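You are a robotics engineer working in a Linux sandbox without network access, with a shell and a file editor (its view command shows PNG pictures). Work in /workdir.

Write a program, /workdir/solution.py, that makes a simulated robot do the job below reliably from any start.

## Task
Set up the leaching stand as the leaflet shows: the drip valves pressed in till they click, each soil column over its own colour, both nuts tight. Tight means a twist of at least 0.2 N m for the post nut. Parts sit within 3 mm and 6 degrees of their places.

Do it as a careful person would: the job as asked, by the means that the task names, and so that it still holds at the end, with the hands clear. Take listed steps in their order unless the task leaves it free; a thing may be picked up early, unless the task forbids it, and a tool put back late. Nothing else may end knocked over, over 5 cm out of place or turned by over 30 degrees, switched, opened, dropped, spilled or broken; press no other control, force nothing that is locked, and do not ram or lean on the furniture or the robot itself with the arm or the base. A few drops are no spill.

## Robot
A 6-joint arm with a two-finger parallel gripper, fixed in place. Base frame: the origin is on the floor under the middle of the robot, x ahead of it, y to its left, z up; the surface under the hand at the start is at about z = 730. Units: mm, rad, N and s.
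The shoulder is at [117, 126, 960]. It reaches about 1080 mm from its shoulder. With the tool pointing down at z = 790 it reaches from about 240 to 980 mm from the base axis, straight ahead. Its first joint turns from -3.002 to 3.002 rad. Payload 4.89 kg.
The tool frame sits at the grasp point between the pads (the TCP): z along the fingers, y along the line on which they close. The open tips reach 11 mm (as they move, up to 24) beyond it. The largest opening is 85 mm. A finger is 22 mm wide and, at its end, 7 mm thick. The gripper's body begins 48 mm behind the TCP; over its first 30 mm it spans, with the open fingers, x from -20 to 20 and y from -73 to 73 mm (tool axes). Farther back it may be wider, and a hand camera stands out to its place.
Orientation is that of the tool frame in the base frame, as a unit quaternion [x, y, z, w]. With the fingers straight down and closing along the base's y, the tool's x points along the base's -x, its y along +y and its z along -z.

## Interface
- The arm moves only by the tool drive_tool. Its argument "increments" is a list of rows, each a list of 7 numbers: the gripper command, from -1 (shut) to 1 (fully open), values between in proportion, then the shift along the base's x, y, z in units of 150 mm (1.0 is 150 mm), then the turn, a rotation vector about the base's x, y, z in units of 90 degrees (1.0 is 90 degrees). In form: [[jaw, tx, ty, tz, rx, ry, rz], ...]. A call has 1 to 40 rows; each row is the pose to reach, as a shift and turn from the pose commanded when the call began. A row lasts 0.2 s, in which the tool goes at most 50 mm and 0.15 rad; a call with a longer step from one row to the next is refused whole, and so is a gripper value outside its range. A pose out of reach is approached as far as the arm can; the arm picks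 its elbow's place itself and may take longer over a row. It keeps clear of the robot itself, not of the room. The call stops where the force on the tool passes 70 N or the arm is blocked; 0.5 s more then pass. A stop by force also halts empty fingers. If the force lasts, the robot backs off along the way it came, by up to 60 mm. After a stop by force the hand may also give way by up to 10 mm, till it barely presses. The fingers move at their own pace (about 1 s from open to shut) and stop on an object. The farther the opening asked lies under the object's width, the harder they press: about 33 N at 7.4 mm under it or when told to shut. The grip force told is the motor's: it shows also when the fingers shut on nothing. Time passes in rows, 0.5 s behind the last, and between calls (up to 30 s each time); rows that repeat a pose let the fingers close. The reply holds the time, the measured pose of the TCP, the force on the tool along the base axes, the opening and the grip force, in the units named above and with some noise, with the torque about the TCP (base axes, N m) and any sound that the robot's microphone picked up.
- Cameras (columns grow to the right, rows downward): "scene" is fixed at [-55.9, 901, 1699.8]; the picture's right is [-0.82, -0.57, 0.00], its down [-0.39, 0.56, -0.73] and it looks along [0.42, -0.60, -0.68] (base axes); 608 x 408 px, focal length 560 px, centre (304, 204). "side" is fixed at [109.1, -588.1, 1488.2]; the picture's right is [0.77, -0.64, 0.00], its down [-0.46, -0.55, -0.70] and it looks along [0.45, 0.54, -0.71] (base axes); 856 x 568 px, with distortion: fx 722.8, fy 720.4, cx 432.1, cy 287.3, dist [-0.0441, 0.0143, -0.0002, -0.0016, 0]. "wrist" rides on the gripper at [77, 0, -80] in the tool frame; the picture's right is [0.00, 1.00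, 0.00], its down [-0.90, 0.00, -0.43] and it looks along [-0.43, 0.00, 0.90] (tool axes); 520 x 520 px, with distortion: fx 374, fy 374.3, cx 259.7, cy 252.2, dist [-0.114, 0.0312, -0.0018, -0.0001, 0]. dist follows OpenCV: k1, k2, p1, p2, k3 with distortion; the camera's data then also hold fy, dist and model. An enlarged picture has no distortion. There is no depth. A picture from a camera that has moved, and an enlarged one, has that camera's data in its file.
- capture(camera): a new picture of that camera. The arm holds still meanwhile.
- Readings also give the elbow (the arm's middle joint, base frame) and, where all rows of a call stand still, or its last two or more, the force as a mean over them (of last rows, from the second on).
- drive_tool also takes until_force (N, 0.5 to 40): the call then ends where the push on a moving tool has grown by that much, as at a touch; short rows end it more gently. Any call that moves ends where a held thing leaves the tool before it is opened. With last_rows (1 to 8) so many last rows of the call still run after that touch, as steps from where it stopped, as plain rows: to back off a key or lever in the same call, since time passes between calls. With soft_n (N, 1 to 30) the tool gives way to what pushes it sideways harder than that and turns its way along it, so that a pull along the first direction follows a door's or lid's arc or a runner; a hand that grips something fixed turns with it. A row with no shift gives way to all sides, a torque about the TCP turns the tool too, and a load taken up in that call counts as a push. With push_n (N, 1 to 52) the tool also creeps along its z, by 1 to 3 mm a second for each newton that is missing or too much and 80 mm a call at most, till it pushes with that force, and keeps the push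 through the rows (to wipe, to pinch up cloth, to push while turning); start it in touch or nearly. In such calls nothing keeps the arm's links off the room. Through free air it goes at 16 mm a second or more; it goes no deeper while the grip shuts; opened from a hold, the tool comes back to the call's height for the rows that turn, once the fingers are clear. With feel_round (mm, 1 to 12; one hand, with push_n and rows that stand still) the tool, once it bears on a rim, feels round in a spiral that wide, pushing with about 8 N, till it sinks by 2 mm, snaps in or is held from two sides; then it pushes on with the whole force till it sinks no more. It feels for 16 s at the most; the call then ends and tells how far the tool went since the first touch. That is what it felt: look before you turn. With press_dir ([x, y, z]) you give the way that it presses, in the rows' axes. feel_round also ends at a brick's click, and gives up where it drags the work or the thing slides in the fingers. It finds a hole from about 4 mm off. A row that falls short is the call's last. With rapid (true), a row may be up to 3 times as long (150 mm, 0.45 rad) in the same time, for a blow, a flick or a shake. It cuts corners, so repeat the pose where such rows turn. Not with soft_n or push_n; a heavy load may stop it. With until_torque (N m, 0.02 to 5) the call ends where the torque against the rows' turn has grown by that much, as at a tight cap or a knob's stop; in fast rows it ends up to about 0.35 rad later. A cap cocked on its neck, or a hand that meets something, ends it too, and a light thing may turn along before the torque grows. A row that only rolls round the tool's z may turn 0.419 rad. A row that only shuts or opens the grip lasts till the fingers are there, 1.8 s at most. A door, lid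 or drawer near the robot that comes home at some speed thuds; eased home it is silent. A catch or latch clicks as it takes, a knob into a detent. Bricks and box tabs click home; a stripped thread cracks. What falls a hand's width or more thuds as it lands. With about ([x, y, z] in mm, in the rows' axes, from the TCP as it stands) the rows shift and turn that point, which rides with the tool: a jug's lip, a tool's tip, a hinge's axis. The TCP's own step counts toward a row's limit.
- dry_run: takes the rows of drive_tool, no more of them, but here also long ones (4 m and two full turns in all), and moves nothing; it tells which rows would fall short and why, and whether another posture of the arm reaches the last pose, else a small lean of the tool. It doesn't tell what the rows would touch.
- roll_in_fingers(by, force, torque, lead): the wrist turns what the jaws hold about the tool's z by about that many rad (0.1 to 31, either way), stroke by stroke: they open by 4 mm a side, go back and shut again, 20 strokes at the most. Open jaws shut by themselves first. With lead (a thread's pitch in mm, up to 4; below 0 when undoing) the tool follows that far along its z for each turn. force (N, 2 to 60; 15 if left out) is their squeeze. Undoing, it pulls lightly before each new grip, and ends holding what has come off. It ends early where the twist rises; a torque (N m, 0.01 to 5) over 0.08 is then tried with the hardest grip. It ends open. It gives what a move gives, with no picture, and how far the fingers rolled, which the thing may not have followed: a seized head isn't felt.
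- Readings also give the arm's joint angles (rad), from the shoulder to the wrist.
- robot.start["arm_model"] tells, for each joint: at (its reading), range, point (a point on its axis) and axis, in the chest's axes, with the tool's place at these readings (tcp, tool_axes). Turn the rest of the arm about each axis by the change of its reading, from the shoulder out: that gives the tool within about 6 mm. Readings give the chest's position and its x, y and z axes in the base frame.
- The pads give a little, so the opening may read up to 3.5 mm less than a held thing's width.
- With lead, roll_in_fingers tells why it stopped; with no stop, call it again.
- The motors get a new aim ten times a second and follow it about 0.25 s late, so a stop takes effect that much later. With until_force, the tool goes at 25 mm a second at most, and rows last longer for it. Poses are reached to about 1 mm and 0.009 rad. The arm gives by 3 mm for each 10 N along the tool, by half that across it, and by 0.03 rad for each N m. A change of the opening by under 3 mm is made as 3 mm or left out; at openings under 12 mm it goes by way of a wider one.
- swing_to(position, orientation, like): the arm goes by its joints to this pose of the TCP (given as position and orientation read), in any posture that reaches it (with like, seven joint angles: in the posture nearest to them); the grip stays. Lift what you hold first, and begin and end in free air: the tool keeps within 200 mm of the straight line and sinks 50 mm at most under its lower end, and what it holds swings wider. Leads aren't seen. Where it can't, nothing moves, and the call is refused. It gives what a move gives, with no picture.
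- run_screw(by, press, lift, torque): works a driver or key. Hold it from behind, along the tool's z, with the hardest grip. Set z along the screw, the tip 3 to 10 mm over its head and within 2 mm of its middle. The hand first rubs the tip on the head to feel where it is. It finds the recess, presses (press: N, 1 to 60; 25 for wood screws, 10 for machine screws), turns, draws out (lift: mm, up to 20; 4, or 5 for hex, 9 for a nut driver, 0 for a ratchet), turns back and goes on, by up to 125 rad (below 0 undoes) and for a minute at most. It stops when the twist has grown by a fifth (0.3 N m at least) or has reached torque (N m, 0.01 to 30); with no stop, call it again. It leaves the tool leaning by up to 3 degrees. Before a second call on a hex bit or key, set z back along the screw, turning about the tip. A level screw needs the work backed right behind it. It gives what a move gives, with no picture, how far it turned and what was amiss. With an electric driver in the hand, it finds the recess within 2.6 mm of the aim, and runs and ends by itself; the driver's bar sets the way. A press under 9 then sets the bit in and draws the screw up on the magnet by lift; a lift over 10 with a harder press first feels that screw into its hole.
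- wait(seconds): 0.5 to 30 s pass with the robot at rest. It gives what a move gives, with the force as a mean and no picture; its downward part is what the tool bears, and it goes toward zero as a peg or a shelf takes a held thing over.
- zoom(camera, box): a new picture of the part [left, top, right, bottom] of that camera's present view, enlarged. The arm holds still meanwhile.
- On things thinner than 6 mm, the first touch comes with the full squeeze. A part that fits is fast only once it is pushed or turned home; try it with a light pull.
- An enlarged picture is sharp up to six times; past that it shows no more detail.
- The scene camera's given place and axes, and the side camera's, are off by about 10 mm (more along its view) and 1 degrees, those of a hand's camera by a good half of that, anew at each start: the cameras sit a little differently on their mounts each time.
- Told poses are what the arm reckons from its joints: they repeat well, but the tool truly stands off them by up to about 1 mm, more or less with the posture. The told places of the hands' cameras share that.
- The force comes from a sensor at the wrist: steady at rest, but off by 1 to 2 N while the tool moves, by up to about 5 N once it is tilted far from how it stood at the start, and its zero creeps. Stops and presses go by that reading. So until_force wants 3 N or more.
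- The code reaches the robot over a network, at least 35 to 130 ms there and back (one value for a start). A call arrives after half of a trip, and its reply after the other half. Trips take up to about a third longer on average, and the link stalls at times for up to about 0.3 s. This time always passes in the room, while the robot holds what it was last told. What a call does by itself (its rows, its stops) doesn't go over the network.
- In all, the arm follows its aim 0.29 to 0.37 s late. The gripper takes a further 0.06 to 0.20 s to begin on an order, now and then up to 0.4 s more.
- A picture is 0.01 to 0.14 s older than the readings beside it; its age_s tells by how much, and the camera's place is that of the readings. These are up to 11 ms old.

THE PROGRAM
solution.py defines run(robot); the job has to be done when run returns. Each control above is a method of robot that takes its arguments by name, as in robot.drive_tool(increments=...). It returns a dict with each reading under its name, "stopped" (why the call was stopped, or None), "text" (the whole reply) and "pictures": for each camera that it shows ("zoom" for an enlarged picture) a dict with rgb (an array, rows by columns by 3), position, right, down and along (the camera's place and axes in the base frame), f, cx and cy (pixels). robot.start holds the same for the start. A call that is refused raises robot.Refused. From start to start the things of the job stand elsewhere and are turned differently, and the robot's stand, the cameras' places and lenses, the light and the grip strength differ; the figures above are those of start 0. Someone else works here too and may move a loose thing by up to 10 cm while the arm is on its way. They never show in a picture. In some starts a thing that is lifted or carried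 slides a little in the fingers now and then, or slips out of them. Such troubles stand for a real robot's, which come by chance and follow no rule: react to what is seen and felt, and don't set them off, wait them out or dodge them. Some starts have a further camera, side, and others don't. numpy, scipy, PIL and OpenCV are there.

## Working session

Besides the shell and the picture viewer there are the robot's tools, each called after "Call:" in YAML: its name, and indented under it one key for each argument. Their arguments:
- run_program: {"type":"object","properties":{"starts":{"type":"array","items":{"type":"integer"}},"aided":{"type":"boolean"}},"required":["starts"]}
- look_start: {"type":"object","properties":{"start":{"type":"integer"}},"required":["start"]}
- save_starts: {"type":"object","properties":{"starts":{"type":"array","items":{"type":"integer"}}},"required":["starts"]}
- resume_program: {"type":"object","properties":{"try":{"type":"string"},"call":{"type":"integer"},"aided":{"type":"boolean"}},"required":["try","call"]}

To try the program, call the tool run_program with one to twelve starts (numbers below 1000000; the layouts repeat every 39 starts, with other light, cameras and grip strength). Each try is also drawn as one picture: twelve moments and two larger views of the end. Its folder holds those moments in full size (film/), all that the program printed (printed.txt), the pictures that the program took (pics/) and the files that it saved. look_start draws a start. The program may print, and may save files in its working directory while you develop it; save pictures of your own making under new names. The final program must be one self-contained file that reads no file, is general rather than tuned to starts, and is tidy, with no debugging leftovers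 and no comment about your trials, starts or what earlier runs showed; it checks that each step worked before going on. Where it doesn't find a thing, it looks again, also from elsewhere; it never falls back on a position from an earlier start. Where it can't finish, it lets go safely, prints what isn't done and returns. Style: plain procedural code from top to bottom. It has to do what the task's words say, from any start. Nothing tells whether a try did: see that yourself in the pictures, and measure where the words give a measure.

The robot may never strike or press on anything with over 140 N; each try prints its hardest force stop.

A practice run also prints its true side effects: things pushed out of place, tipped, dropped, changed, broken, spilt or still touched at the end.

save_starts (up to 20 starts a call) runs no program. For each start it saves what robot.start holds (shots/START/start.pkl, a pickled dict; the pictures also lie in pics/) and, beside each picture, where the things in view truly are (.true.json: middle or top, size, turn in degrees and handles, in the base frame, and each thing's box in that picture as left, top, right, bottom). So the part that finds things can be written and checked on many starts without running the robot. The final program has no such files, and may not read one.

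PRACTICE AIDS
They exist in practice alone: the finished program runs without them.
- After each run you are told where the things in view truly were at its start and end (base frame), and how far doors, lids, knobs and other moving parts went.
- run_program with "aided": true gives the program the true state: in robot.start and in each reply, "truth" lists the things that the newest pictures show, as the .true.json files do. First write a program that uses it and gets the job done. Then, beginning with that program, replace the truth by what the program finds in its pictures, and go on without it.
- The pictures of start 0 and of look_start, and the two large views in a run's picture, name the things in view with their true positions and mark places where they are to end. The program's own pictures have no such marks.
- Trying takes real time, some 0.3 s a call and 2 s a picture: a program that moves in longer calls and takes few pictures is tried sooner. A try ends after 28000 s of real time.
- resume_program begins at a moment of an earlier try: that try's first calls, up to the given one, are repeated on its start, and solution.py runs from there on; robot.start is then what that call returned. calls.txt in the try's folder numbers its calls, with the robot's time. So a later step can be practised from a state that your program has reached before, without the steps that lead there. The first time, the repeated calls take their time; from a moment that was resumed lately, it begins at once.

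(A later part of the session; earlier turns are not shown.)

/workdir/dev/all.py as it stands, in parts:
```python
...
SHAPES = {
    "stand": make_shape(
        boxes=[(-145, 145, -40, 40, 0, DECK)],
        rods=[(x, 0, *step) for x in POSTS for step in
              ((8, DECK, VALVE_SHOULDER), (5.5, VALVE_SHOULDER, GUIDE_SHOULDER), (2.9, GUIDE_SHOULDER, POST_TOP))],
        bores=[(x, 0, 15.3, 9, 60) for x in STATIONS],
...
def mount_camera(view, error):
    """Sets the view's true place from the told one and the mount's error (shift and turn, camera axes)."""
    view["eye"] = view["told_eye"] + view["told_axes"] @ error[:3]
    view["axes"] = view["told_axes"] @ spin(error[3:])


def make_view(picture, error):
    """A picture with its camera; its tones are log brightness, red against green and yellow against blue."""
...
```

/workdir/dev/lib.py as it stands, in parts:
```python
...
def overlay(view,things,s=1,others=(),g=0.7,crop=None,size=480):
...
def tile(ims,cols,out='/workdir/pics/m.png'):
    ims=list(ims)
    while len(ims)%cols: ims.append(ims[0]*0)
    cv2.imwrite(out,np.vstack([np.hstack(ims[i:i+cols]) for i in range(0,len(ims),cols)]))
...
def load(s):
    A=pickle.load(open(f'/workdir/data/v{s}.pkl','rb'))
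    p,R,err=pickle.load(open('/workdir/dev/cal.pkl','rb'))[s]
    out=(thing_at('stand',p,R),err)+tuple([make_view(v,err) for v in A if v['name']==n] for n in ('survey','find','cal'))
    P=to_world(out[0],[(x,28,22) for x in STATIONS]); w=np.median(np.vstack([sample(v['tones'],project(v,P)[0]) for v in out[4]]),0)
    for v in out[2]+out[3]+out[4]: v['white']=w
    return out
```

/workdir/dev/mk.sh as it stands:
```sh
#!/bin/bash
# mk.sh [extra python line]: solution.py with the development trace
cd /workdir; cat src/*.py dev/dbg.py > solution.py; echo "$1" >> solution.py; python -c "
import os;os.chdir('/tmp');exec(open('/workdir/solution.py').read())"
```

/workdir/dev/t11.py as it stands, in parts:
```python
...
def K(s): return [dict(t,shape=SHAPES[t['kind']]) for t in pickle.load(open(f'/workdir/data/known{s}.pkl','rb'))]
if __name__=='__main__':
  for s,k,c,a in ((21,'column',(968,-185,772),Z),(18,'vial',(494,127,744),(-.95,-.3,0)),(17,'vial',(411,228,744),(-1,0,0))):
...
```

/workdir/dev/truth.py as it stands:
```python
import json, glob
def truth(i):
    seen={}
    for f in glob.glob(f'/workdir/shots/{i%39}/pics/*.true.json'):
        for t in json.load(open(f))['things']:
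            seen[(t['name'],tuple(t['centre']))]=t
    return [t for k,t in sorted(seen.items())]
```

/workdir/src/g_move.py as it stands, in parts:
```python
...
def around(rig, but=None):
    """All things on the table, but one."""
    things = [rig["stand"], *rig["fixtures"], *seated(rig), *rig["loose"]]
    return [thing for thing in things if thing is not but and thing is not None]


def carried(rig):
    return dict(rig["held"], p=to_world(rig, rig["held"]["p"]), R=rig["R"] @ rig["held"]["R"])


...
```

```bash
cd /workdir; cat runs/016_start0/trace.txt
```

```text
  43    57  stand [530.8  67.1 730. ] [-0.  -0.  29.2] s0.65 err [1.4 3.1 4. ] [  2.8 -10.8   9.8] [5.  0.  0.1]
  43    57  survey 
 127   141      new <guide bar [541.  479.2 749.6] ax[  0  -3 100] m0.79 s0.79 T[-0.  -0.2  0.4]>
 127   141      new <valve bar [543.1 409.1 750.2] ax[  0   0 100] m0.78 s0.78 T[-0.1 -0.1  0.8]>
 127   141      new <cup [ 447.3 -221.5  757.4] ax[  0   0 100] m0.64 s0.64 T[-0.3  0.5  0.6]>
 127   141      new <column [ 446.7 -286.4  778.9] ax[ -1   0 100] m0.63 s0.63 T[-0.7  0.4  0.1]>
 127   141      new <cup [ 671.4 -392.8  746.8] ax[   9 -100    1] m0.62 s0.62 T[-0.4 -0.2  0.2]>
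 127   141      new <valve [ 523.3 -213.2  747. ] ax[ 98 -19   0] m0.61 s0.61 T->
 127   141      new <cup [ 559.8 -165.6  757.4] ax[  0   0 100] m0.61 s0.61 T[-0.8 -0.4  0.6]>
 127   141      new <valve [ 364.4 -260.1  739. ] ax[52 86 -2] m0.58 s0.58 T->
 127   141      new <column [ 618.  -144.1  779.2] ax[  0   0 100] m0.55 s0.55 T[-0.   0.1 -0.2]>
 127   141      new <column [ 526.5 -317.3  778.9] ax[ -1   0 100] m0.53 s0.53 T[-0.5  0.3  0.1]>
 127   141      new <valve [ 646.9 -277.7  747.1] ax[-91  42  -5] m0.53 s0.53 T->
 127   141      new <cup [ 694.2 -199.9  757.4] ax[  0   0 100] m0.52 s0.52 T[-0.2 -0.1  0.6]>
 127   141      new <valve [ 708.  -286.4  740.1] ax[ 93 -34 -12] m0.50 s0.50 T[ 0.  -0.6  0.9]>
 127   141      new <column [ 704.8 -154.6  771.8] ax[ -1   0 100] m0.49 s0.49 T[-0.8 -0.4  0.2]>
 127   141      new <nut [ 447.8 -139.4  745.8] ax[  3  -4 100] m0.67 s0.67>
 127   141      new <nut [ 398.1 -319.9  745.5] ax[  4  -5 100] m0.66 s0.66>
 127   141      new <vial [537.4 318.8 765.2] ax[  0   0 100] m0.41 s0.41 T[-0.4  0.2 -0.2]>
 127   141      new <vial [465.2 315.8 764.6] ax[  1   0 100] m0.40 s0.40 T[-0.2  0.2  0.4]>
 127   141      new <vial [743.1 344.7 744.3] ax[99 10  0] m0.39 s0.39 T[-0.1 -0.7  0.7]>
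 127   141      new <vial [618.5 275.1 764.4] ax[ -1   0 100] m0.39 s0.39 T[-0.5 -0.1  0.6]>
 127   141      missing {} cpu 43
 127   141  fit_one  vial [4]
 133   182    confirm  <vial [537.4 318.8 765.2] ax[  0   0 100] m0.41 s0.41 T[-0.4  0.2 -0.2]> [2] -> <vial [537.2 319.1 765.5] ax[ -1   0 100] m0.47 s0.47 T[-0.2 -0.1 -0.5]>
 133   182    pick  <vial [537.2 319.1 765.5] ax[ -1   0 100] m0.47 s0.47 T[-0.2 -0.1 -0.5]> {c0.2 p[537.  319.  790.7] tilt0 o48}
 137   190       fit vial d [-0.1 -0.1 -0. ] rot [-0.  0.  0.] s0.40
 138   193      lower  [537.  319.  790.7] 7 -> -0.7
 140   196    pick -> True
 144   202    load d [-0.1  0.   0.8] rot 0.5 s0.44  T[ 0.2 -0.1  1.2]
 144   202    insert  {c0.1 p[506.8  53.8 791.8] tilt0 o44}
 147   207      lower  [506.8  53.8 789.8] 10 -> 0.2
 147   207    insert -> True
 149   210    check_seat  vial -27.5
 156   219       fit stand d [-0.   0.2  0. ] rot [ 0.  0. -0.] s0.69
 156   219       fit vial d [ 0.8 -0.1 -1.2] rot [-0.  -0.6 -0. ] s0.46
 156   219    check_seat -> True
 156   219  fit_one  vial [3]
 162   228    confirm  <vial [618.5 275.1 764.4] ax[ -1   0 100] m0.39 s0.39 T[-0.5 -0.1  0.6]> [2] -> <vial [618.1 275.2 765.3] ax[ -1   0 100] m0.48 s0.48 T[-0.1 -0.2 -0.3]>
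 162   228    pick  <vial [618.1 275.2 765.3] ax[ -1   0 100] m0.48 s0.48 T[-0.1 -0.2 -0.3]> {c0.2 p[618.9 275.1 790.6] tilt0 o48}
 167   238       fit vial d [ 0.3 -0.1 -0. ] rot [ 0.  0. -0.] s0.58
 168   240      lower  [618.9 275.1 790.6] 7 -> -0.2
 170   244    pick -> True
 174   251    load d [-0.7  0.   0.6] rot 0.4 s0.53  T[ 0.5 -0.1  0.3]
 174   251    insert  {c0.1 p[602.7 107.4 792.2] tilt0 o44}
 176   255      lower  [602.7 107.4 790.2] 10 -> 0.5
 176   255    insert -> True
 178   259    check_seat  vial 82.5
 185   268       fit stand d [-0.1 -0.3  0. ] rot [-0.  -0.   0.1] s0.68
 185   268       fit vial d [ 0.1  0.6 -1.3] rot [ 0.5 -0.3 -0. ] s0.45
 185   268    check_seat -> True
 185   268  fit_one  vial [2]
 191   276    confirm  <vial [465.2 315.8 764.6] ax[  1   0 100] m0.40 s0.40 T[-0.2  0.2  0.4]> [2] -> <vial [465.  316.  765.3] ax[ -1  -1 100] m0.49 s0.49 T[ 0.  -0.  -0.3]>
 191   276    pick  <vial [465.  316.  765.3] ax[ -1  -1 100] m0.49 s0.49 T[ 0.  -0.  -0.3]> {c0.2 p[464.7 315.9 790.6] tilt0 o48}
 195   284       fit vial d [1.7 0.4 0. ] rot [0.  0.  0.1] s0.06
 197   286    pick -> False
 197   286  fit_one  vial [2]
 204   295    confirm  <vial [465.  316.  765.3] ax[ -1  -1 100] m0.49 s0.49 T-> [2] -> None
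 204   295    search_near  [465.3 316.2 737.8]
 216   308        new <vial [533.6 343.3 764.8] ax[  5   2 100] m0.41 s0.41 T[0.4 0.7 0.2]>
 216   308        missing {} cpu 2
 216   308  fit_one  vial [2]
 222   319    confirm  <vial [533.6 343.3 764.8] ax[  5   2 100] m0.41 s0.41 T[0.4 0.7 0.2]> [2] -> <vial [534.4 344.1 765.4] ax[ -1   1 100] m0.48 s0.48 T[-0.4 -0.1 -0.4]>
 222   319    pick  <vial [534.4 344.1 765.4] ax[ -1   1 100] m0.48 s0.48 T[-0.4 -0.1 -0.4]> {c0.2 p[534.3 344.3 790.6] tilt0 o48}
 225   323       fit vial d [ 0.  -0.3 -0. ] rot [ 0.  -0.   0.7] s0.56
 226   325      lower  [534.3 344.3 790.6] 7 -> 0.3
 228   329    pick -> True
 232   334    load d [-0.6  0.   1. ] rot -0.2 s0.49  T[-0.7 -0.9  1.3]
 232   334    insert  {c0.1 p[554.6  79.6 793. ] tilt0 o44}
 234   337      lower  [554.6  79.6 791. ] 10 -> 0.6
 234   337    insert -> True
 236   340    check_seat  vial 27.5
 243   350       fit stand d [0.2 0.1 0. ] rot [ 0.   0.  -0.1] s0.65
 243   350       fit vial d [ 0. -0. -1.] rot [ 0.3 -0.6 -0. ] s0.42
 243   350    check_seat -> True
 243   350  fit_one  vial [1]
 249   360    confirm  <vial [743.1 344.7 744.3] ax[99 10  0] m0.39 s0.39 T[-0.1 -0.7  0.7]> [2] -> <vial [742.7 344.2 745.1] ax[99 11 -2] m0.52 s0.52 T[ 0.3 -0.2 -0.1]>
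 249   360    make_room  <vial [742.7 344.2 745.1] ax[99 11 -2] m0.52 s0.52 T[ 0.3 -0.2 -0.1]>
 249   360      shift_aside  <vial [742.7 344.2 745.1] ax[99 11 -2] m0.52 s0.52 T[ 0.3 -0.2 -0.1]>
 249   360        pick  <vial [742.7 344.2 745.1] ax[99 11 -2] m0.52 s0.52 T[ 0.3 -0.2 -0.1]> {c0.6 p[755.4 345.6 758.7] tilt1 o48}
 253   368           fit vial d [-0.3  0.2 -0. ] rot [-0.   0.  -0.1] s0.52
 254   370          lower  [755.4 345.6 758.7] 7 -> -0.2
 256   374        pick -> True
 256   374        put_down  [39]
 261   383          load d [-0.2  0.   1.2] rot -0.1 s0.50  T[-0.   0.   0.1]
 263   387          lower  [641.3 -39.1 757.8] 5 -> 1.0
 265   391      shift_aside -> True
 265   391  fit_one  vial [1]
 272   400    confirm  <vial [652.3 -33.7 744.1] ax[-89 -45  -1] m0.52 s0.50 T[-0.3 -0.3  0.9]> [2] -> <vial [652.  -33.9 744.5] ax[-89 -45  -1] m0.51 s0.51 T[ 0.  -0.1  0.5]>
 272   400    pick  <vial [652.  -33.9 744.5] ax[-89 -45  -1] m0.51 s0.51 T[ 0.  -0.1  0.5]> {c1.4 p[634.  -43.  756.7] tilt45 o48}
 277   413       fit vial d [ 0.3  0.4 -0. ] rot [ 0.  -0.  -0.1] s0.51
 278   416      lower  [634.  -43.  756.7] 7 -> -0.2
 280   419    pick -> True
 284   426    load d [-1.5  0.   1.8] rot -0.6 s0.53  T[0.6 0.2 1.8]
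 284   426    insert  {c1.1 p[469.9  33.  789. ] tilt45 o44}
 289   434      lower  [469.9  33.  787. ] 10 -> 0.1
 289   434    insert -> True
 291   437    check_seat  vial -82.5
 298   446       fit stand d [ 0.2 -0.1 -0. ] rot [ 0. -0.  0.] s0.62
 298   446       fit vial d [-0.2  0.5 -1.7] rot [ 0.4 -0.2  0. ] s0.50
 298   446    check_seat -> True
 298   446  fit_one  valve bar [1]
 304   455    confirm  <valve bar [543.1 409.1 750.2] ax[  0   0 100] m0.78 s0.78 T[-0.1 -0.1  0.8]> [2] -> <valve bar [542.7 409.  751.2] ax[  0   0 100] m0.81 s0.81 T[ 0.3  0.  -0.2]>
 304   455    pick  <valve bar [542.7 409.  751.2] ax[  0   0 100] m0.81 s0.81 T[ 0.3  0.  -0.2]> {c0.1 p[542.7 409.  765.9] tilt0 o54}
 308   464       fit valve bar d [ 0.   0.1 -0. ] rot [-0.  -0.1 -0. ] s0.75
 309   466      lower  [542.7 409.  765.9] 7 -> 0.1
 311   469    pick -> True
 316   478    load d [-0.9  0.   1.5] rot -0.3 s0.82  T[-1.3 -0.7  1.6]
 316   478    insert  {c0.1 p[530.1  66.5 824.3] tilt0 o50}
 321   487      lower  [530.1  66.5 822.3] 10 -> 0.7
 321   487    insert -> True
 323   491    check_seat  valve bar 0.0
 330   501       fit stand d [ 0.1  0.  -0. ] rot [-0.  0.  0.] s0.42
 330   501       fit valve bar d [-0.3 -0.1 -0.1] rot [-0.3 -0.1 -0.3] s0.78
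 330   501    check_seat -> True
```

```bash
cd /workdir; dev/mk.sh
```

```text
(no output)
```

Call:
run_program:
  starts: [0,1,8,16]
  aided: true

```text
start 0: the program ran to its end; ended at 2475 s after 1623 calls; force stops 2, the hardest at 70 N; side effects: none; picture: runs/017_start0/film.png
truly, at the start (base frame, mm): leaching stand middle [531.0, 67.0, 807.0], turned 29.0 degrees; collecting vial middle [465.0, 316.0, 765.0], turned 14.0 degrees; collecting vial middle [537.0, 319.0, 765.0], turned 46.0 degrees; collecting vial middle [743.0, 344.0, 745.0], turned 96.0 degrees; collecting vial middle [618.0, 275.0, 765.0], turned -165.0 degrees; valve bar middle [543.0, 409.0, 751.0], turned 2.0 degrees; guide bar middle [541.0, 479.0, 750.0], turned 2.0 degrees; red soil column middle [526.0, -317.0, 779.0], turned 156.0 degrees; reservoir cup middle [447.0, -221.0, 758.0], turned -97.0 degrees; yellow soil column middle [446.0, -286.0, 779.0], turned -135.0 degrees; reservoir cup middle [694.0, -200.0, 758.0], turned 84.0 degrees; green soil column middle [618.0, -144.0, 779.0], turned 90.0 degrees; reservoir cup middle [559.0, -166.0, 758.0], turned 163.0 degrees; blue soil column middle [704.0, -155.0, 772.0], turned 160.0 degrees; reservoir cup middle [671.0, -393.0, 747.0], turned 5.0 degrees; drip valve middle [708.0, -287.0, 741.0], turned 71.0 degrees
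truly, at the end (base frame, mm): leaching stand middle [531.0, 67.0, 807.0], turned 29.0 degrees; collecting vial middle [555.0, 80.0, 766.0], turned 107.0 degrees; collecting vial middle [507.0, 53.0, 766.0], turned 15.0 degrees; collecting vial middle [459.0, 26.0, 766.0], turned -150.0 degrees; collecting vial middle [603.0, 107.0, 766.0], turned 90.0 degrees; valve bar middle [531.0, 67.0, 808.0], turned 29.0 degrees; guide bar middle [531.0, 67.0, 870.0], turned -151.0 degrees; red soil column middle [526.0, -317.0, 779.0], turned 156.0 degrees; reservoir cup middle [447.0, -221.0, 758.0], turned -97.0 degrees; yellow soil column middle [446.0, -286.0, 779.0], turned -135.0 degrees; reservoir cup middle [694.0, -200.0, 758.0], turned 84.0 degrees; green soil column middle [617.0, -144.0, 779.0], turned 90.0 degrees; reservoir cup middle [559.0, -165.0, 758.0], turned 163.0 degrees; blue soil column middle [704.0, -155.0, 772.0], turned 159.0 degrees; reservoir cup middle [671.0, -393.0, 747.0], turned 5.0 degrees; drip valve middle [459.0, 26.0, 819.0], turned -55.0 degrees
Stopped: a nut couldn't be found or fitted. Not fitted: nut, column, column, column, column, cup, cup, cup, cup.
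calls 1623 sim 2475.4 real 2550 cpu 292

start 1: the program ran to its end; ended at 1488 s after 882 calls; force stops 0; side effects: none; picture: runs/017_start1/film.png
truly, at the start (base frame, mm): leaching stand middle [563.0, -18.0, 807.0], turned -136.0 degrees; collecting vial middle [423.0, 186.0, 765.0], turned 162.0 degrees; collecting vial middle [556.0, 214.0, 765.0], turned 47.0 degrees; collecting vial middle [620.0, 252.0, 765.0], turned 43.0 degrees; collecting vial middle [731.0, 256.0, 745.0], turned -92.0 degrees; valve bar middle [533.0, 315.0, 751.0], turned 0.0 degrees; guide bar middle [533.0, 385.0, 750.0], turned 0.0 degrees; red soil column middle [692.0, -316.0, 779.0], turned -26.0 degrees; reservoir cup middle [580.0, -212.0, 758.0], turned -90.0 degrees; yellow soil column middle [390.0, -239.0, 772.0], turned 78.0 degrees; reservoir cup middle [477.0, -269.0, 758.0], turned -74.0 degrees; green soil column middle [709.0, -189.0, 772.0], turned -8.0 degrees; reservoir cup middle [474.0, -337.0, 758.0], turned -116.0 degrees; blue soil column middle [451.0, -395.0, 779.0], turned 100.0 degrees; reservoir cup middle [403.0, -365.0, 758.0], turned -99.0 degrees; drip valve middle [641.0, -293.0, 748.0], turned 3.0 degrees
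truly, at the end (base frame, mm): leaching stand middle [563.0, -18.0, 807.0], turned -136.0 degrees; collecting vial middle [543.0, -37.0, 766.0], turned -90.0 degrees; collecting vial middle [583.0, 1.0, 766.0], turned 179.0 degrees; collecting vial middle [503.0, -75.0, 766.0], turned 118.0 degrees; collecting vial middle [623.0, 39.0, 766.0], turned -13.0 degrees; valve bar middle [564.0, -18.0, 808.0], turned 44.0 degrees; guide bar middle [536.0, 387.0, 750.0], turned 0.0 degrees; red soil column middle [592.0, 231.0, 750.0], turned 112.0 degrees; reservoir cup middle [588.0, -206.0, 758.0], turned -89.0 degrees; yellow soil column middle [390.0, -239.0, 772.0], turned 78.0 degrees; reservoir cup middle [486.0, -265.0, 758.0], turned -73.0 degrees; green soil column middle [711.0, -189.0, 772.0], turned -9.0 degrees; reservoir cup middle [484.0, -333.0, 758.0], turned -115.0 degrees; blue soil column middle [462.0, -391.0, 779.0], turned 101.0 degrees; reservoir cup middle [413.0, -362.0, 758.0], turned -98.0 degrees; drip valve middle [651.0, -289.0, 748.0], turned 29.0 degrees
Stopped: a valve couldn't be found or fitted. Not fitted: valve, guide bar, nut, nut, column, column, column, column, cup, cup, cup, cup.
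calls 882 sim 1487.8 real 1492 cpu 206

start 8: the program ran to its end; ended at 2022 s after 1015 calls; force stops 0; side effects: none; picture: runs/017_start8/film.png
truly, at the start (base frame, mm): leaching stand middle [662.0, -3.0, 807.0], turned -134.0 degrees; collecting vial middle [588.0, 285.0, 765.0], turned 125.0 degrees; collecting vial middle [775.0, 138.0, 745.0], turned -9.0 degrees; collecting vial middle [880.0, 270.0, 744.0], turned 92.0 degrees; collecting vial middle [544.0, 217.0, 765.0], turned 156.0 degrees; valve bar middle [776.0, 317.0, 749.0], turned -2.0 degrees; guide bar middle [696.0, 395.0, 750.0], turned -2.0 degrees; red soil column middle [854.0, -357.0, 772.0], turned 81.0 degrees; reservoir cup middle [615.0, -415.0, 758.0], turned -171.0 degrees; yellow soil column middle [765.0, -213.0, 779.0], turned -159.0 degrees; reservoir cup middle [730.0, -271.0, 758.0], turned -90.0 degrees; green soil column middle [723.0, -189.0, 779.0], turned -177.0 degrees; reservoir cup middle [672.0, -303.0, 758.0], turned 68.0 degrees; blue soil column middle [908.0, -298.0, 742.0], turned 87.0 degrees; reservoir cup middle [730.0, -387.0, 758.0], turned -90.0 degrees; drip valve middle [631.0, -202.0, 748.0], turned -91.0 degrees
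truly, at the end (base frame, mm): leaching stand middle [662.0, -3.0, 807.0], turned -134.0 degrees; collecting vial middle [719.0, 57.0, 766.0], turned 11.0 degrees; collecting vial middle [604.0, -61.0, 766.0], turned -81.0 degrees; collecting vial middle [643.0, -22.0, 766.0], turned 41.0 degrees; collecting vial middle [681.0, 17.0, 766.0], turned -98.0 degrees; valve bar middle [662.0, -2.0, 808.0], turned -134.0 degrees; guide bar middle [662.0, -3.0, 869.0], turned -134.0 degrees; red soil column middle [719.0, 56.0, 873.0], turned -46.0 degrees; reservoir cup middle [681.0, 18.0, 925.0], turned -156.0 degrees; yellow soil column middle [681.0, 18.0, 873.0], turned 94.0 degrees; reservoir cup middle [719.0, 56.0, 925.0], turned -109.0 degrees; green soil column middle [642.0, -22.0, 873.0], turned -63.0 degrees; reservoir cup middle [604.0, -61.0, 925.0], turned -146.0 degrees; blue soil column middle [604.0, -62.0, 873.0], turned 141.0 degrees; reservoir cup middle [643.0, -22.0, 925.0], turned -35.0 degrees; drip valve middle [681.0, 17.0, 819.0], turned 29.0 degrees
The stand is set up.
calls 1015 sim 2021.5 real 2258 cpu 166

start 16: the program ran to its end; ended at 1065 s after 677 calls; force stops 0; side effects: none; picture: runs/017_start16/film.png
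truly, at the start (base frame, mm): leaching stand middle [582.0, 90.0, 807.0], turned -7.0 degrees; collecting vial middle [522.0, 344.0, 765.0], turned -148.0 degrees; collecting vial middle [749.0, 274.0, 758.0], turned 75.0 degrees; collecting vial middle [599.0, 272.0, 744.0], turned 7.0 degrees; collecting vial middle [693.0, 374.0, 765.0], turned 45.0 degrees; valve bar middle [591.0, 450.0, 751.0], turned 10.0 degrees; guide bar middle [578.0, 518.0, 750.0], turned 10.0 degrees; red soil column middle [702.0, -328.0, 772.0], turned -122.0 degrees; reservoir cup middle [487.0, -89.0, 758.0], turned -96.0 degrees; yellow soil column middle [757.0, -117.0, 772.0], turned 89.0 degrees; reservoir cup middle [500.0, -329.0, 750.0], turned -139.0 degrees; green soil column middle [734.0, -219.0, 779.0], turned -89.0 degrees; reservoir cup middle [588.0, -153.0, 758.0], turned 152.0 degrees; blue soil column middle [461.0, -201.0, 779.0], turned -152.0 degrees; reservoir cup middle [592.0, -344.0, 748.0], turned 0.0 degrees; drip valve middle [716.0, -160.0, 748.0], turned -179.0 degrees
truly, at the end (base frame, mm): leaching stand middle [582.0, 90.0, 807.0], turned -7.0 degrees; collecting vial middle [609.0, 86.0, 766.0], turned -137.0 degrees; collecting vial middle [499.0, 100.0, 766.0], turned 86.0 degrees; collecting vial middle [663.0, 79.0, 766.0], turned -70.0 degrees; collecting vial middle [555.0, 94.0, 766.0], turned 167.0 degrees; valve bar middle [582.0, 91.0, 808.0], turned -7.0 degrees; guide bar middle [578.0, 518.0, 750.0], turned 10.0 degrees; red soil column middle [702.0, -328.0, 772.0], turned -122.0 degrees; reservoir cup middle [487.0, -89.0, 758.0], turned -96.0 degrees; yellow soil column middle [757.0, -117.0, 772.0], turned 89.0 degrees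; reservoir cup middle [500.0, -329.0, 750.0], turned -139.0 degrees; green soil column middle [734.0, -219.0, 779.0], turned -89.0 degrees; reservoir cup middle [588.0, -153.0, 758.0], turned 152.0 degrees; blue soil column middle [461.0, -201.0, 779.0], turned -152.0 degrees; reservoir cup middle [592.0, -344.0, 748.0], turned 0.0 degrees; drip valve middle [716.0, -160.0, 748.0], turned -179.0 degrees
Stopped: a valve couldn't be found or fitted. Not fitted: valve, valve, valve, guide bar, nut, nut, column, column, column, column, cup, cup, cup, cup.
calls 677 sim 1064.9 real 1033 cpu 174
```

```bash
cd /workdir; wc -l runs/017*/trace.txt
```

```text
  1188 runs/017_start0/trace.txt
   748 runs/017_start1/trace.txt
   227 runs/017_start16/trace.txt
   436 runs/017_start8/trace.txt
  2599 total
```

```bash
cd /workdir; cat > dev/tr.sh <<'E'
#!/bin/bash
# tr.sh run_start from to [grep -v pattern]: compact trace
awk -v a=$2 -v b=$3 '$1>=a && $1<=b' /workdir/runs/$1/trace.txt | grep -v -E "${4:-XXXX}" | sed -E 's/^ *([0-9]+) +[0-9]+/\1/; s/confirm +<[^>]*(T->|>) \[[0-9]+\]/confirm/; s/(pick|make_room|shift_aside) +<([a-z ]+)\[[^>]*(T->|>)/\1 \2/; s/ +/ /g; s/\[ /[/g; s/ \]/]/g; s/-?0\.([] ])/0\1/g; s/([[ -])0\./\1./g; s/ T->/>/'
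E
chmod +x dev/tr.sh; dev/tr.sh 017_start8 380 1100 'fit stand|fit_one|-> True|check_seat|insert' | cut -c1-170
```

```text
388 fit valve bar d [.4 -.4 -1.5] rot [.4 .6 0] s0.81
395 confirm -> <valve [632.4 -202.2 747.2] ax[-100 1 0] m0.67 s0.67 T[-1.4 .2 .8]>
395 pick valve {c3.1 p[613.9 -202. 761.8] tilt59 o38}
400 fit valve d [-.8 -.4 0] rot [0 0 .3] s0.66
401 lower [613.9 -202. 761.8] 7 -> .4
407 load d [-1.6 0 .4] rot -.1 s0.65 T[1.2 1.5 1.1]
409 . [695.7 26.3 852.4] F [-.9 .9 -.4] w 19.6 stop
411 . [695.7 26.4 852.4] F [-1.1 1.2 -.5] w 19.6 stop
411 lower [696.1 26.2 844.1] 10 -> 8.3
412 . [694.4 25.2 841.1] F [-2.2 1.6 5.4] w 19.6 the tool went since the first touch: [-1.6, -1.4, -11.4] | stopped in row 3: it sank and bears again, or is held from two
413 lower [694.4 25.2 844.1] 10 -> -.5
415 press_valve -27.5
420 . [682.6 16.4 869.1] F [.1 -.2 .6] w .0 stop
425 . [682.8 16.5 863.7] F [-.7 .8 12.6] w .0 heard: snap
435 fit valve d [.1 -.8 -.7] rot [1. .5 0] s0.61
441 confirm -> <valve [523.5 -269.6 739.2] ax[48 88 0] m0.66 s0.66>
441 pick valve {c2.5 p[529. -259.7 758.6] tilt30 o27}
447 fit valve d [.1 -.4 0] rot [0 0 -.3] s0.66
448 lower [529. -259.7 758.6] 7 -> 1.1
455 load d [-1.3 0 -.6] rot 1.1 s0.67 T-
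457 lower [622.3 -52.6 838.6] 10 -> 2.3
459 press_valve 82.5
464 . [605.4 -61. 870.1] F [.4 -.1 .5] w .0 stop
471 . [605.9 -61.6 863.6] F [-1. -1. 16.4] w .0 heard: snap
479 fit valve d [.4 -.1 -.7] rot [.6 .3 0] s0.62
485 confirm -> <valve [532.3 -342.6 739.4] ax[54 -84 -2] m0.62 s0.62>
485 make_room valve 
485 shift_aside valve 
485 pick valve {c7.0 p[526.4 -333.5 759.] tilt28 o27}
488 fit valve d [.2 -.1 0] rot [0 0 -.1] s0.66
489 lower [526.4 -333.5 759.] 7 -> .6
491 put_down [36]
495 load d [-1.2 0 1.5] rot 2.2 s0.50 T-
497 . [626.4 248.5 767.1] F [-.8 .7 -1.] w 19.2 stop
497 lower [626.3 248.7 766.1] 5 -> 1.0
506 confirm -> <valve [619.4 239.5 747.8] ax[-63 -78 -1] m0.69 s0.69>
506 pick valve {c1.3 p[612.2 230.6 767.] tilt30 o38}
513 fit valve d [0 .3 0] rot [0 0 -.2] s0.68
514 lower [612.2 230.6 767.] 7 -> -.1
520 load d [.4 0 .1] rot 1.4 s0.59 T-
523 lower [661.1 -30.1 837.4] 10 -> .2
525 press_valve 27.5
532 . [644.5 -23. 869.6] F [.5 -.1 .6] w .0 stop
537 . [644.5 -22.6 864.1] F [-2. .4 15.2] w .0 heard: snap
547 fit valve d [.6 0 -.7] rot [.7 .5 0] s0.61
553 confirm -> <valve [811.2 -436. 740.3] ax[45 -89 -7] m0.61 s0.61>
553 make_room valve 
553 shift_aside valve 
553 pick valve {c2.3 p[809. -439.9 761.3] tilt14 o38}
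557 fit valve d [-.5 -.3 0] rot [0 0 -.2] s0.61
558 lower [809. -439.9 761.3] 7 -> .6
560 put_down [36]
564 load d [-1.8 0 1.7] rot -.7 s0.52 T-
566 lower [616.1 237.3 770.2] 5 -> -.5
575 confirm -> <valve [615.9 239.1 747.6] ax[-93 -36 -1] m0.70 s0.70>
575 pick valve {c1.3 p[605.2 235. 766.9] tilt30 o38}
580 fit valve d [.9 0 0] rot [0 0 .4] s0.68
581 lower [605.2 235. 766.9] 7 -> .6
587 load d [-.7 0 -.1] rot 1.6 s0.68 T-
591 lower [709.5 71.9 837.4] 10 -> 1.8
593 press_valve -82.5
598 . [721.6 56.2 868.6] F [.4 0 .3] w .0 stop
602 . [721.3 56. 864.5] F [-.2 .3 9.2] w .0 heard: snap
613 fit valve d [.4 -.2 -.8] rot [.8 1.1 0] s0.56
619 confirm -> <guide bar [697.2 396. 749.7] ax[0 0 100] m0.84 s0.84 T[-1.2 -1. .3]>
619 pick guide bar {c0.1 p[697.3 396. 767.4] tilt0 o58}
625 fit guide bar d [0 -.3 0] rot [0 -.1 0] s0.85
626 lower [697.3 396. 767.4] 7 -> -.4
632 load d [.5 0 0] rot .1 s0.68 T[-1. .5 -.2]
634 lower [662.1 -2.1 885.2] 10 -> 2.1
642 fit guide bar d [-.9 .4 -1.] rot [-1.9 -2.3 -.1] s0.73
648 confirm -> <nut [746.1 -334.8 746.1] ax[5 -2 100] m0.62 s0.62>
648 pick nut {c0.2 p[747.3 -335.5 765.6] tilt3 o44}
653 fit nut d [-.2 .2 0] rot [0 0 -.5] s0.63
654 lower [747.3 -335.5 765.6] 7 -> .1
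660 load d [-1.6 0 1.4] rot .6 s0.61 
664 . [754.2 91.3 907.5] F [.2 -.6 .6] w 26.0 stop
664 lower [755. 91.9 907.] 10 -> .5
666 tighten_nut -130.0
670 lower [754.3 91.3 908.4] 6 -> -.0
671 . [752.8 90.3 905.8] F [.5 -.5 .5] w 39.3 fingers rolled: 16.057 | strokes: 6
672 . [753.1 90.5 903.5] F [.6 -.7 .3] w 39.3 fingers rolled: 15.708 | strokes: 6
673 . [753.1 90.7 903.2] F [.1 -.7 .6] w 39.3 fingers rolled: 6.301 | strokes: 5 | stopped: the twist at the wrist rose to the torque asked for
681 fit nut d [-.3 .8 -.6] rot [.3 1.9 0] s0.69
687 confirm -> <nut [614.3 -362.4 745.5] ax[5 0 100] m0.66 s0.66>
687 pick nut {c0.2 p[615.3 -362.4 764.9] tilt3 o44}
693 fit nut d [.2 .2 0] rot [0 0 -.3] s0.69
694 lower [615.3 -362.4 764.9] 7 -> .3
700 load d [.2 0 .2] rot 1.8 s0.65 
702 . [570.1 -93. 912.5] F [.1 -.7 .3] w 26.9 stop
704 . [570.1 -93. 912.5] F [.1 -.8 .9] w 26.9 stop
704 lower [570.5 -93.5 905.9] 10 -> 6.6
705 . [571.4 -95.9 907.8] F [.6 -.8 8.] w 26.9 the tool went since the first touch: [1.4, -3.0, -4.7] | stopped in row 3: it sank and bears again, or is held from two sid
706 lower [571.4 -95.9 905.9] 10 -> 1.9
708 tighten_nut 130.0
712 lower [570.2 -93.7 908.4] 6 -> -.3
713 . [571.4 -95.7 907.6] F [.4 -.7 .6] w 39.3 fingers rolled: 16.406 | strokes: 6
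714 . [571.4 -95.4 906.3] F [.7 -.9 .4] w 39.3 fingers rolled: 15.708 | strokes: 6
715 . [571.5 -95.6 905.3] F [.4 -.6 .2] w 39.3 fingers rolled: 5.341 | strokes: 4 | stopped: the twist at the wrist rose to the torque asked for
723 fit nut d [.1 0 .1] rot [2.7 -1.2 0] s0.65
729 confirm -> <column [765.6 -212.8 778.6] ax[1 0 100] m0.63 s0.63 T[-.6 -.2 .4]>
729 pick column {c0.2 p[767.3 -213.8 815.3] tilt0 o42}
736 fit column d [1.1 -.1 0] rot [0 0 0] s0.68
737 lower [767.3 -213.8 815.3] 7 -> -.2
743 load d [-1.5 0 .3] rot -.6 s0.66 T[.4 1.5 1.6]
747 lower [681.2 17.1 908.2] 10 -> .6
756 fit column d [.5 -.5 -.6] rot [-.6 -.8 0] s0.57
762 confirm -> <column [723.8 -188.7 778.7] ax[0 -1 100] m0.61 s0.61 T[-.8 -.3 .3]>
762 pick column {c0.2 p[723.2 -187.3 815.4] tilt0 o42}
769 fit column d [-.3 .5 0] rot [0 0 -1.1] s0.69
770 lower [723.2 -187.3 815.4] 7 -> .2
777 load d [-.6 0 1.1] rot .4 s0.62 T[.1 1. 2.]
779 lower [642.9 -22.1 909.4] 10 -> .3
788 fit column d [.7 -1. -.3] rot [-1. 0 0] s0.57
794 confirm -> <column [854.5 -356.6 770.8] ax[1 0 100] m0.65 s0.65 T[-.5 -.4 1.2]>
794 pick column {c0.2 p[852.9 -356.4 801.5] tilt0 o42}
800 fit column d [-.3 -.3 0] rot [0 0 -.6] s0.71
801 lower [852.9 -356.4 801.5] 7 -> .4
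808 load d [-2.4 0 .8] rot .3 s0.66 T[-1.8 -1.4 .9]
811 lower [720.4 56.8 903.4] 10 -> .8
820 fit column d [-1.5 -1.1 -.7] rot [-.6 .9 0] s0.59
826 confirm -> <column [908.9 -298. 742.] ax[100 -5 -1] m0.60 s0.60 T[-.9 0 0]>
826 make_room column 
826 shift_aside column 
826 pick column {c2.2 p[871.1 -296.2 759.7] tilt29 o35}
833 fit column d [-.3 -.6 0] rot [0 0 .2] s0.69
834 lower [871.1 -296.2 759.7] 7 -> -.9
836 put_down [36]
841 load d [-1. 0 .6] rot -1.7 s0.67 T[-.7 -.2 1.4]
843 . [653.2 251.6 766.2] F [-1.6 .5 -.8] w 24.0 stop
843 lower [653. 251.5 764.2] 5 -> 2.0
853 confirm -> <column [618.1 239.1 749.3] ax[-94 -34 0] m0.61 s0.61 T[-1.1 -1.1 .7]>
853 pick column {c1.1 p[586. 227.7 766.5] tilt30 o42}
859 fit column d [1.5 .3 0] rot [0 0 0] s0.67
860 lower [586. 227.7 766.5] 7 -> -1.2
866 load d [-.5 0 .9] rot .5 s0.65 T[-.9 .1 2.1]
871 lower [607.6 -77.3 906.5] 10 -> .3
881 fit column d [.3 .6 -.2] rot [1. 1. 0] s0.58
887 confirm -> <cup [731. -270.7 757.3] ax[0 -1 100] m0.67 s0.67 T[-1. -.3 .7]>
887 pick cup {c0.2 p[731. -270.8 771.5] tilt0 o54}
894 fit cup d [-.2 .5 0] rot [0 0 -.1] s0.68
895 lower [731. -270.8 771.5] 7 -> .3
901 load d [-.1 0 .7] rot 1.0 s0.68 T[-1.3 -.7 .9]
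906 lower [719.7 55.4 938.1] 10 -> 1.1
915 fit cup d [-1. .2 -.5] rot [-.1 .1 0] s0.67
921 confirm -> <cup [616.4 -414.9 757.6] ax[1 1 100] m0.68 s0.68 T[-1.4 -.1 .4]>
921 pick cup {c0.2 p[616.5 -414.8 771.7] tilt0 o54}
927 fit cup d [-.3 .2 0] rot [0 0 .1] s0.65
928 lower [616.5 -414.8 771.7] 7 -> .5
934 load d [-.3 0 .6] rot -.2 s0.65 T[-1.6 -.4 .8]
937 lower [682.7 17.6 938.1] 10 -> 1.1
946 fit cup d [-.4 .8 -.7] rot [-.2 .4 0] s0.63
952 confirm -> <cup [731.6 -387.2 756.8] ax[1 0 100] m0.69 s0.69 T[-1.6 .2 1.2]>
952 pick cup {c0.2 p[731.7 -387.2 771.] tilt0 o54}
959 fit cup d [-1.4 -.5 0] rot [0 0 -.2] s0.69
960 lower [731.7 -387.2 771.] 7 -> .4
966 load d [-2.2 0 1.4] rot 1.9 s0.62 T[.4 .8 2.1]
970 lower [647.1 -19.8 938.8] 10 -> .1
979 fit cup d [.9 -.3 -.4] rot [.7 .1 0] s0.62
985 confirm -> <cup [672.9 -303. 757.4] ax[0 0 100] m0.70 s0.70 T[-.9 0 .6]>
985 pick cup {c0.8 p[672.9 -303. 771.5] tilt0 o54}
992 fit cup d [-.2 .7 0] rot [0 0 -.1] s0.70
993 lower [672.9 -303. 771.5] 7 -> -.0
1000 load d [-.9 0 1.6] rot 1.8 s0.57 T[.1 .9 1.6]
1003 lower [605.2 -59.8 938.6] 10 -> .5
1012 fit cup d [.1 -.3 -.6] rot [.5 .1 0] s0.64
```

```bash
cd /workdir; grep -n -E "False|FAILED|None|70|passed" runs/017_start0/trace.txt | grep -E "False|FAILED|None|force on" | cut -c1-160 | head -20; echo; grep -E "False|FAILED|None|push|make_room" runs/017_start1/trace.txt | cut -c1-110 | head -30; echo;  dev/tr.sh 017_start16 440 560 'fit stand|fit_one|-> True|check_seat|insert' | cut -c1-170
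```

```text
42: 169   233    pick -> False
44: 176   245    confirm  <vial [464.9 316.  765.6] ax[  0   0 100] m0.48 s0.48 T-> [2] -> None
63: 227   322    confirm  <vial [330.2 623.2 754.2] ax[-8 93 36] m0.42 s0.42 T-> [2] -> None
162: 550   820         . [458.5  26.7 864. ] F [-3.8  1.7 22.9] w 0.0 heard: snap | stops so far: 1, the hardest at 70 N | stopped in row 3: the force on the to
219: 597   896         . [507.1  53.4 863.9] F [-3.8  1.1 19.6] w 0.0 heard: snap | stops so far: 2, the hardest at 70 N | stopped in row 3: the force on the to
240: 612   916      shift_aside -> False
257: 627   950    confirm  <valve [ 646.5 -277.2  748.2] ax[-91  42  -1] m0.60 s0.60 T-> [2] -> None
282: 646   975      shift_aside -> False
301: 663  1004    confirm  <valve [ 630.9 -270.3  748.2] ax[-42  91   0] m0.64 s0.64 T-> [2] -> None
394: 736  1115    press_valve -> False
402: 742  1123    check_seat -> False
671: 986  1743    tighten_nut -> False
774:1115  1870    confirm  <nut [1058.2 -733.7  740.6] ax[ 44 -34  83] m0.59 s0.59> [2] -> None
863:1222  2013    confirm  <nut [862.7 710.1 743.9] ax[-85  53  -1] m0.48 s0.48> [2] -> None
986:1373  2193    pick -> False
993:1380  2202    confirm  <nut [ 503.5 -605.6  742.7] ax[ -1  99 -11] m0.33 s0.33> [2] -> None
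1081:1486  2324    confirm  <nut [862.9 710.3 744. ] ax[-85  53  -1] m0.43 s0.43> [2] -> None

 183   276    pick -> False
 190   285    confirm  <vial [620.  251.7 765.6] ax[  0   0 100] m0.60 s0.60 T-> [2] -> None
 239   352    make_room  <vial [731.3 255.6 744.4] ax[100  -4  -1] m0.59 s0.59 T[-0.3  0.4  0.6]>
 266   401    make_room  <vial [ 653.7 -104.5  745. ] ax[-94 -35  -1] m0.59 s0.59 T[-0.7 -0.5  0. ]>
 434   694    insert -> False
 530   848    make_room  <valve [ 641.6 -292.6  747.7] ax[   6 -100    0] m0.68 s0.68 T[-0.6 -0.4  0.3]>
 530   848      shift_aside -> False
 530   848      push  {c1.7 p[ 600.5 -311.8  763.2] tilt0 o41}
 544   875    confirm  <valve [ 641.6 -292.6  747.7] ax[   6 -100    0] m0.68 s0.68 T[ 5.4 17.6  0.3]> [2] -> 
 556   888        confirm  <cup [ 580.7 -212.5  757.1] ax[  0   0 100] m0.66 s0.66 T[ 0.3 12.5  0.9]> [4] -> N
 556   888        confirm  <column [ 692.6 -316.   779.9] ax[ -1   0 100] m0.51 s0.51 T[ 5.4 18.  -0.9]> [4] -
 562   898    make_room  <valve [ 647.4 -274.9  747.8] ax[ 27 -96  -1] m0.57 s0.60 T[-0.4 -0.1  0.2]>
 562   898      shift_aside -> False
 592   955    make_room  <valve [ 647.2 -275.   747.8] ax[ 25 -97   0] m0.49 s0.52 T[-0.2 -0.   0.2]>
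 592   955      shift_aside -> False
 592   955      push  {c5.1 p[ 670.8 -235.5  757.3] tilt0 o70}
 608   987    make_room  <valve [ 648.7 -279.9  747.2] ax[ 33 -94  -2] m0.48 s0.54 T[ 0.3 -0.1  0.8]>
 608   987      shift_aside -> False
 608   987      push  {c5.4 p[ 661.2 -308.5  762.5] tilt0 o41}
 624  1013    make_room  <valve [ 648.7 -279.9  747.5] ax[ 33 -94  -3] m0.51 s0.58 T[ 0.3 -0.1  0.5]>
 624  1013      shift_aside -> False
 624  1013      push  {c5.4 p[ 661.2 -308.6  762.8] tilt0 o41}
 639  1040    make_room  <valve [ 647.7 -279.9  747.8] ax[ 33 -94  -3] m0.51 s0.58 T[ 0.3 -0.1  0.2]>
 639  1040      shift_aside -> False
 639  1040      push  {c5.0 p[ 671.2 -240.1  756.9] tilt0 o70}
 654  1070    make_room  <valve [ 649.6 -284.4  747.3] ax[ 35 -94  -1] m0.54 s0.59 T[-0.6 -0.6  0.7]>
 654  1070      shift_aside -> False
 654  1070      push  {c4.1 p[ 666.4 -242.6  756.6] tilt0 o70}
 670  1099    make_room  <valve [ 650.8 -288.1  748.1] ax[ 48 -88  -2] m0.56 s0.59 T[ 0.2 -0.9 -0.1]>
 670  1099      shift_aside -> False

443 fit valve d [0 0 0] rot [0 0 0] s0.00
445 pick -> False
452 confirm -> <valve [483.9 -269. 748.] ax[-35 93 0] m0.67 s0.67>
452 pick valve {c1.4 p[481.6 -262.9 767.1] tilt15 o27}
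456 fit valve d [0 0 0] rot [0 0 0] s0.00
458 pick -> False
465 confirm -> <valve [484. -269. 747.9] ax[-35 94 0] m0.66 s0.66>
465 pick valve {c1.4 p[481.7 -263. 767.1] tilt15 o27}
472 fit valve d [0 0 0] rot [0 0 0] s0.00
474 pick -> False
481 confirm -> <valve [483.9 -268.9 748.2] ax[-36 93 0] m0.66 s0.66>
481 pick valve {c1.4 p[481.6 -262.8 767.3] tilt15 o27}
488 fit valve d [0 0 0] rot [0 0 0] s0.00
490 pick -> False
497 confirm -> <valve [483.8 -269.1 747.9] ax[-36 93 -1] m0.65 s0.65>
497 pick valve {c1.4 p[481.5 -262.9 767.1] tilt15 o27}
504 fit valve d [0 0 0] rot [0 0 0] s0.00
506 pick -> False
513 confirm -> <valve [484. -269. 748.3] ax[-35 94 0] m0.66 s0.66>
513 pick valve {c1.4 p[481.7 -262.9 767.5] tilt15 o27}
519 fit valve d [0 0 0] rot [0 0 0] s0.00
521 pick -> False
528 confirm -> <valve [483.8 -269.1 748.1] ax[-35 94 0] m0.67 s0.67>
528 pick valve {c1.4 p[481.6 -263.1 767.2] tilt15 o27}
535 fit valve d [0 0 0] rot [0 0 0] s0.00
537 pick -> False
544 confirm -> <valve [483.8 -269.2 748.2] ax[-36 93 -1] m0.65 s0.65>
544 pick valve {c1.3 p[481.4 -263.1 767.3] tilt15 o38}
551 fit valve d [0 0 0] rot [0 0 0] s0.00
553 pick -> False
```

```bash
cd /workdir; cat > dev/rv.py <<'E'
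from lib import *
def unstrip(o):
    if isinstance(o,dict):
        d={k:unstrip(v) if k!='shape' else v for k,v in o.items()}
        if d.get('kind') in SHAPES: d['shape']=SHAPES[d['kind']]
        return d
    if isinstance(o,list): return [unstrip(v) for v in o]
    return o
def RV(run,a,b=None):
    "views of a run between two call numbers, each with rig and truth"
    out=[]
    for f in sorted(glob.glob(f'/workdir/runs/{run}/v*.pkl')):
        n=int(os.path.basename(f)[1:-4])
        if a<=n<=(b or a):
            d=unstrip(pickle.load(open(f,'rb'))); v=d['view']; A=v['told_axes']
            w=make_view(dict(rgb=cv2.imdecode(v['rgb'],1),f=v['f'],cx=v['centre'][0],cy=v['centre'][1],position=v['told_eye'],right=A[:,0],down=A[:,1],along=A[:,2]),d['rig']['error'])
            out.append(dict(w,veils=v['veils'],white=v['white'],rig=d['rig'],truth=d['truth'],n=n))
    return out
def show(views,cols=4,s=0.6,marks=True):
    ims=[]
    for v in views:
        r=v['rig']; T=around(r)+([carried(r)] if r['held'] else []) if marks else []
        im=overlay(v,T,s,T); cv2.putText(im,str(v['n']),(3,15),0,.5,(0,255,255)); ims.append(im)
    tile(ims,min(cols,len(ims)))
if __name__=='__main__':
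    V=[]
    for a in sys.argv[1:]:
        if 'start' in a: run=a
        else: V+=RV(run,*map(int,a.split('-')))
    show(V,int(os.environ.get('C',4)),float(os.environ.get('S',.6)),os.environ.get('M','1')=='1')
E
python dev/rv.py 017_start16 456 551 017_start0 180-227;  dev/tr.sh 017_start0 176 227 'confirm' | cut -c1-170; dev/tr.sh 017_start0 536 552 | cut -c1-250 | head -30
```

```text
176 search_near [465. 316. 738.1]
188 new <vial [562.8 311.8 764.5] ax[4 0 100] m0.39 s0.39 T[1.2 .2 .5]>
188 missing {} cpu 2
188 fit_one vial [3]
194 pick vial {c0.2 p[564.8 312.2 790.3] tilt0 o48}
200 fit vial d [-.2 .2 0] rot [0 0 -.1] s0.49
201 lower [564.8 312.2 790.3] 7 -> .1
203 pick -> True
207 load d [-.3 0 .9] rot .6 s0.53 T[-.3 -.4 1.5]
207 insert {c0.1 p[555.2 80.5 792.7] tilt0 o44}
212 lower [555.2 80.5 790.7] 10 -> -.1
212 insert -> True
214 check_seat vial 27.5
221 fit stand d [-.3 .3 0] rot [0 0 0] s0.69
221 fit vial d [.4 -.5 -1.2] rot [.3 -.8 0] s0.45
221 check_seat -> True
221 fit_one vial [2]
227 search_near [332.3 597.7 744.2]
537 lower [472.7 43.2 837.6] 10 -> .7
537 insert -> True
539 press_valve -82.5
544 . [459.3 27. 870] F [0 1. .2] w .0 stop
550 . [458.5 26.7 864.] F [-3.8 1.7 22.9] w .0 heard: snap | stops so far: 1, the hardest at 70 N | stopped in row 3: the force on the tool passed its limit at 70 N (the readings are from after the stop); the commanded pose is now the measured one
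551 . [457.9 27. 894.] F [.2 1.3 -.5] w .0 stops so far: 1, the hardest at 70 N
552 . [458. 27.1 894.9] F [.5 1.2 -.1] w .0 stops so far: 1, the hardest at 70 N
552 press_valve -> True
552 check_seat valve -82.5
```

View /workdir/runs/017_start0/film.png

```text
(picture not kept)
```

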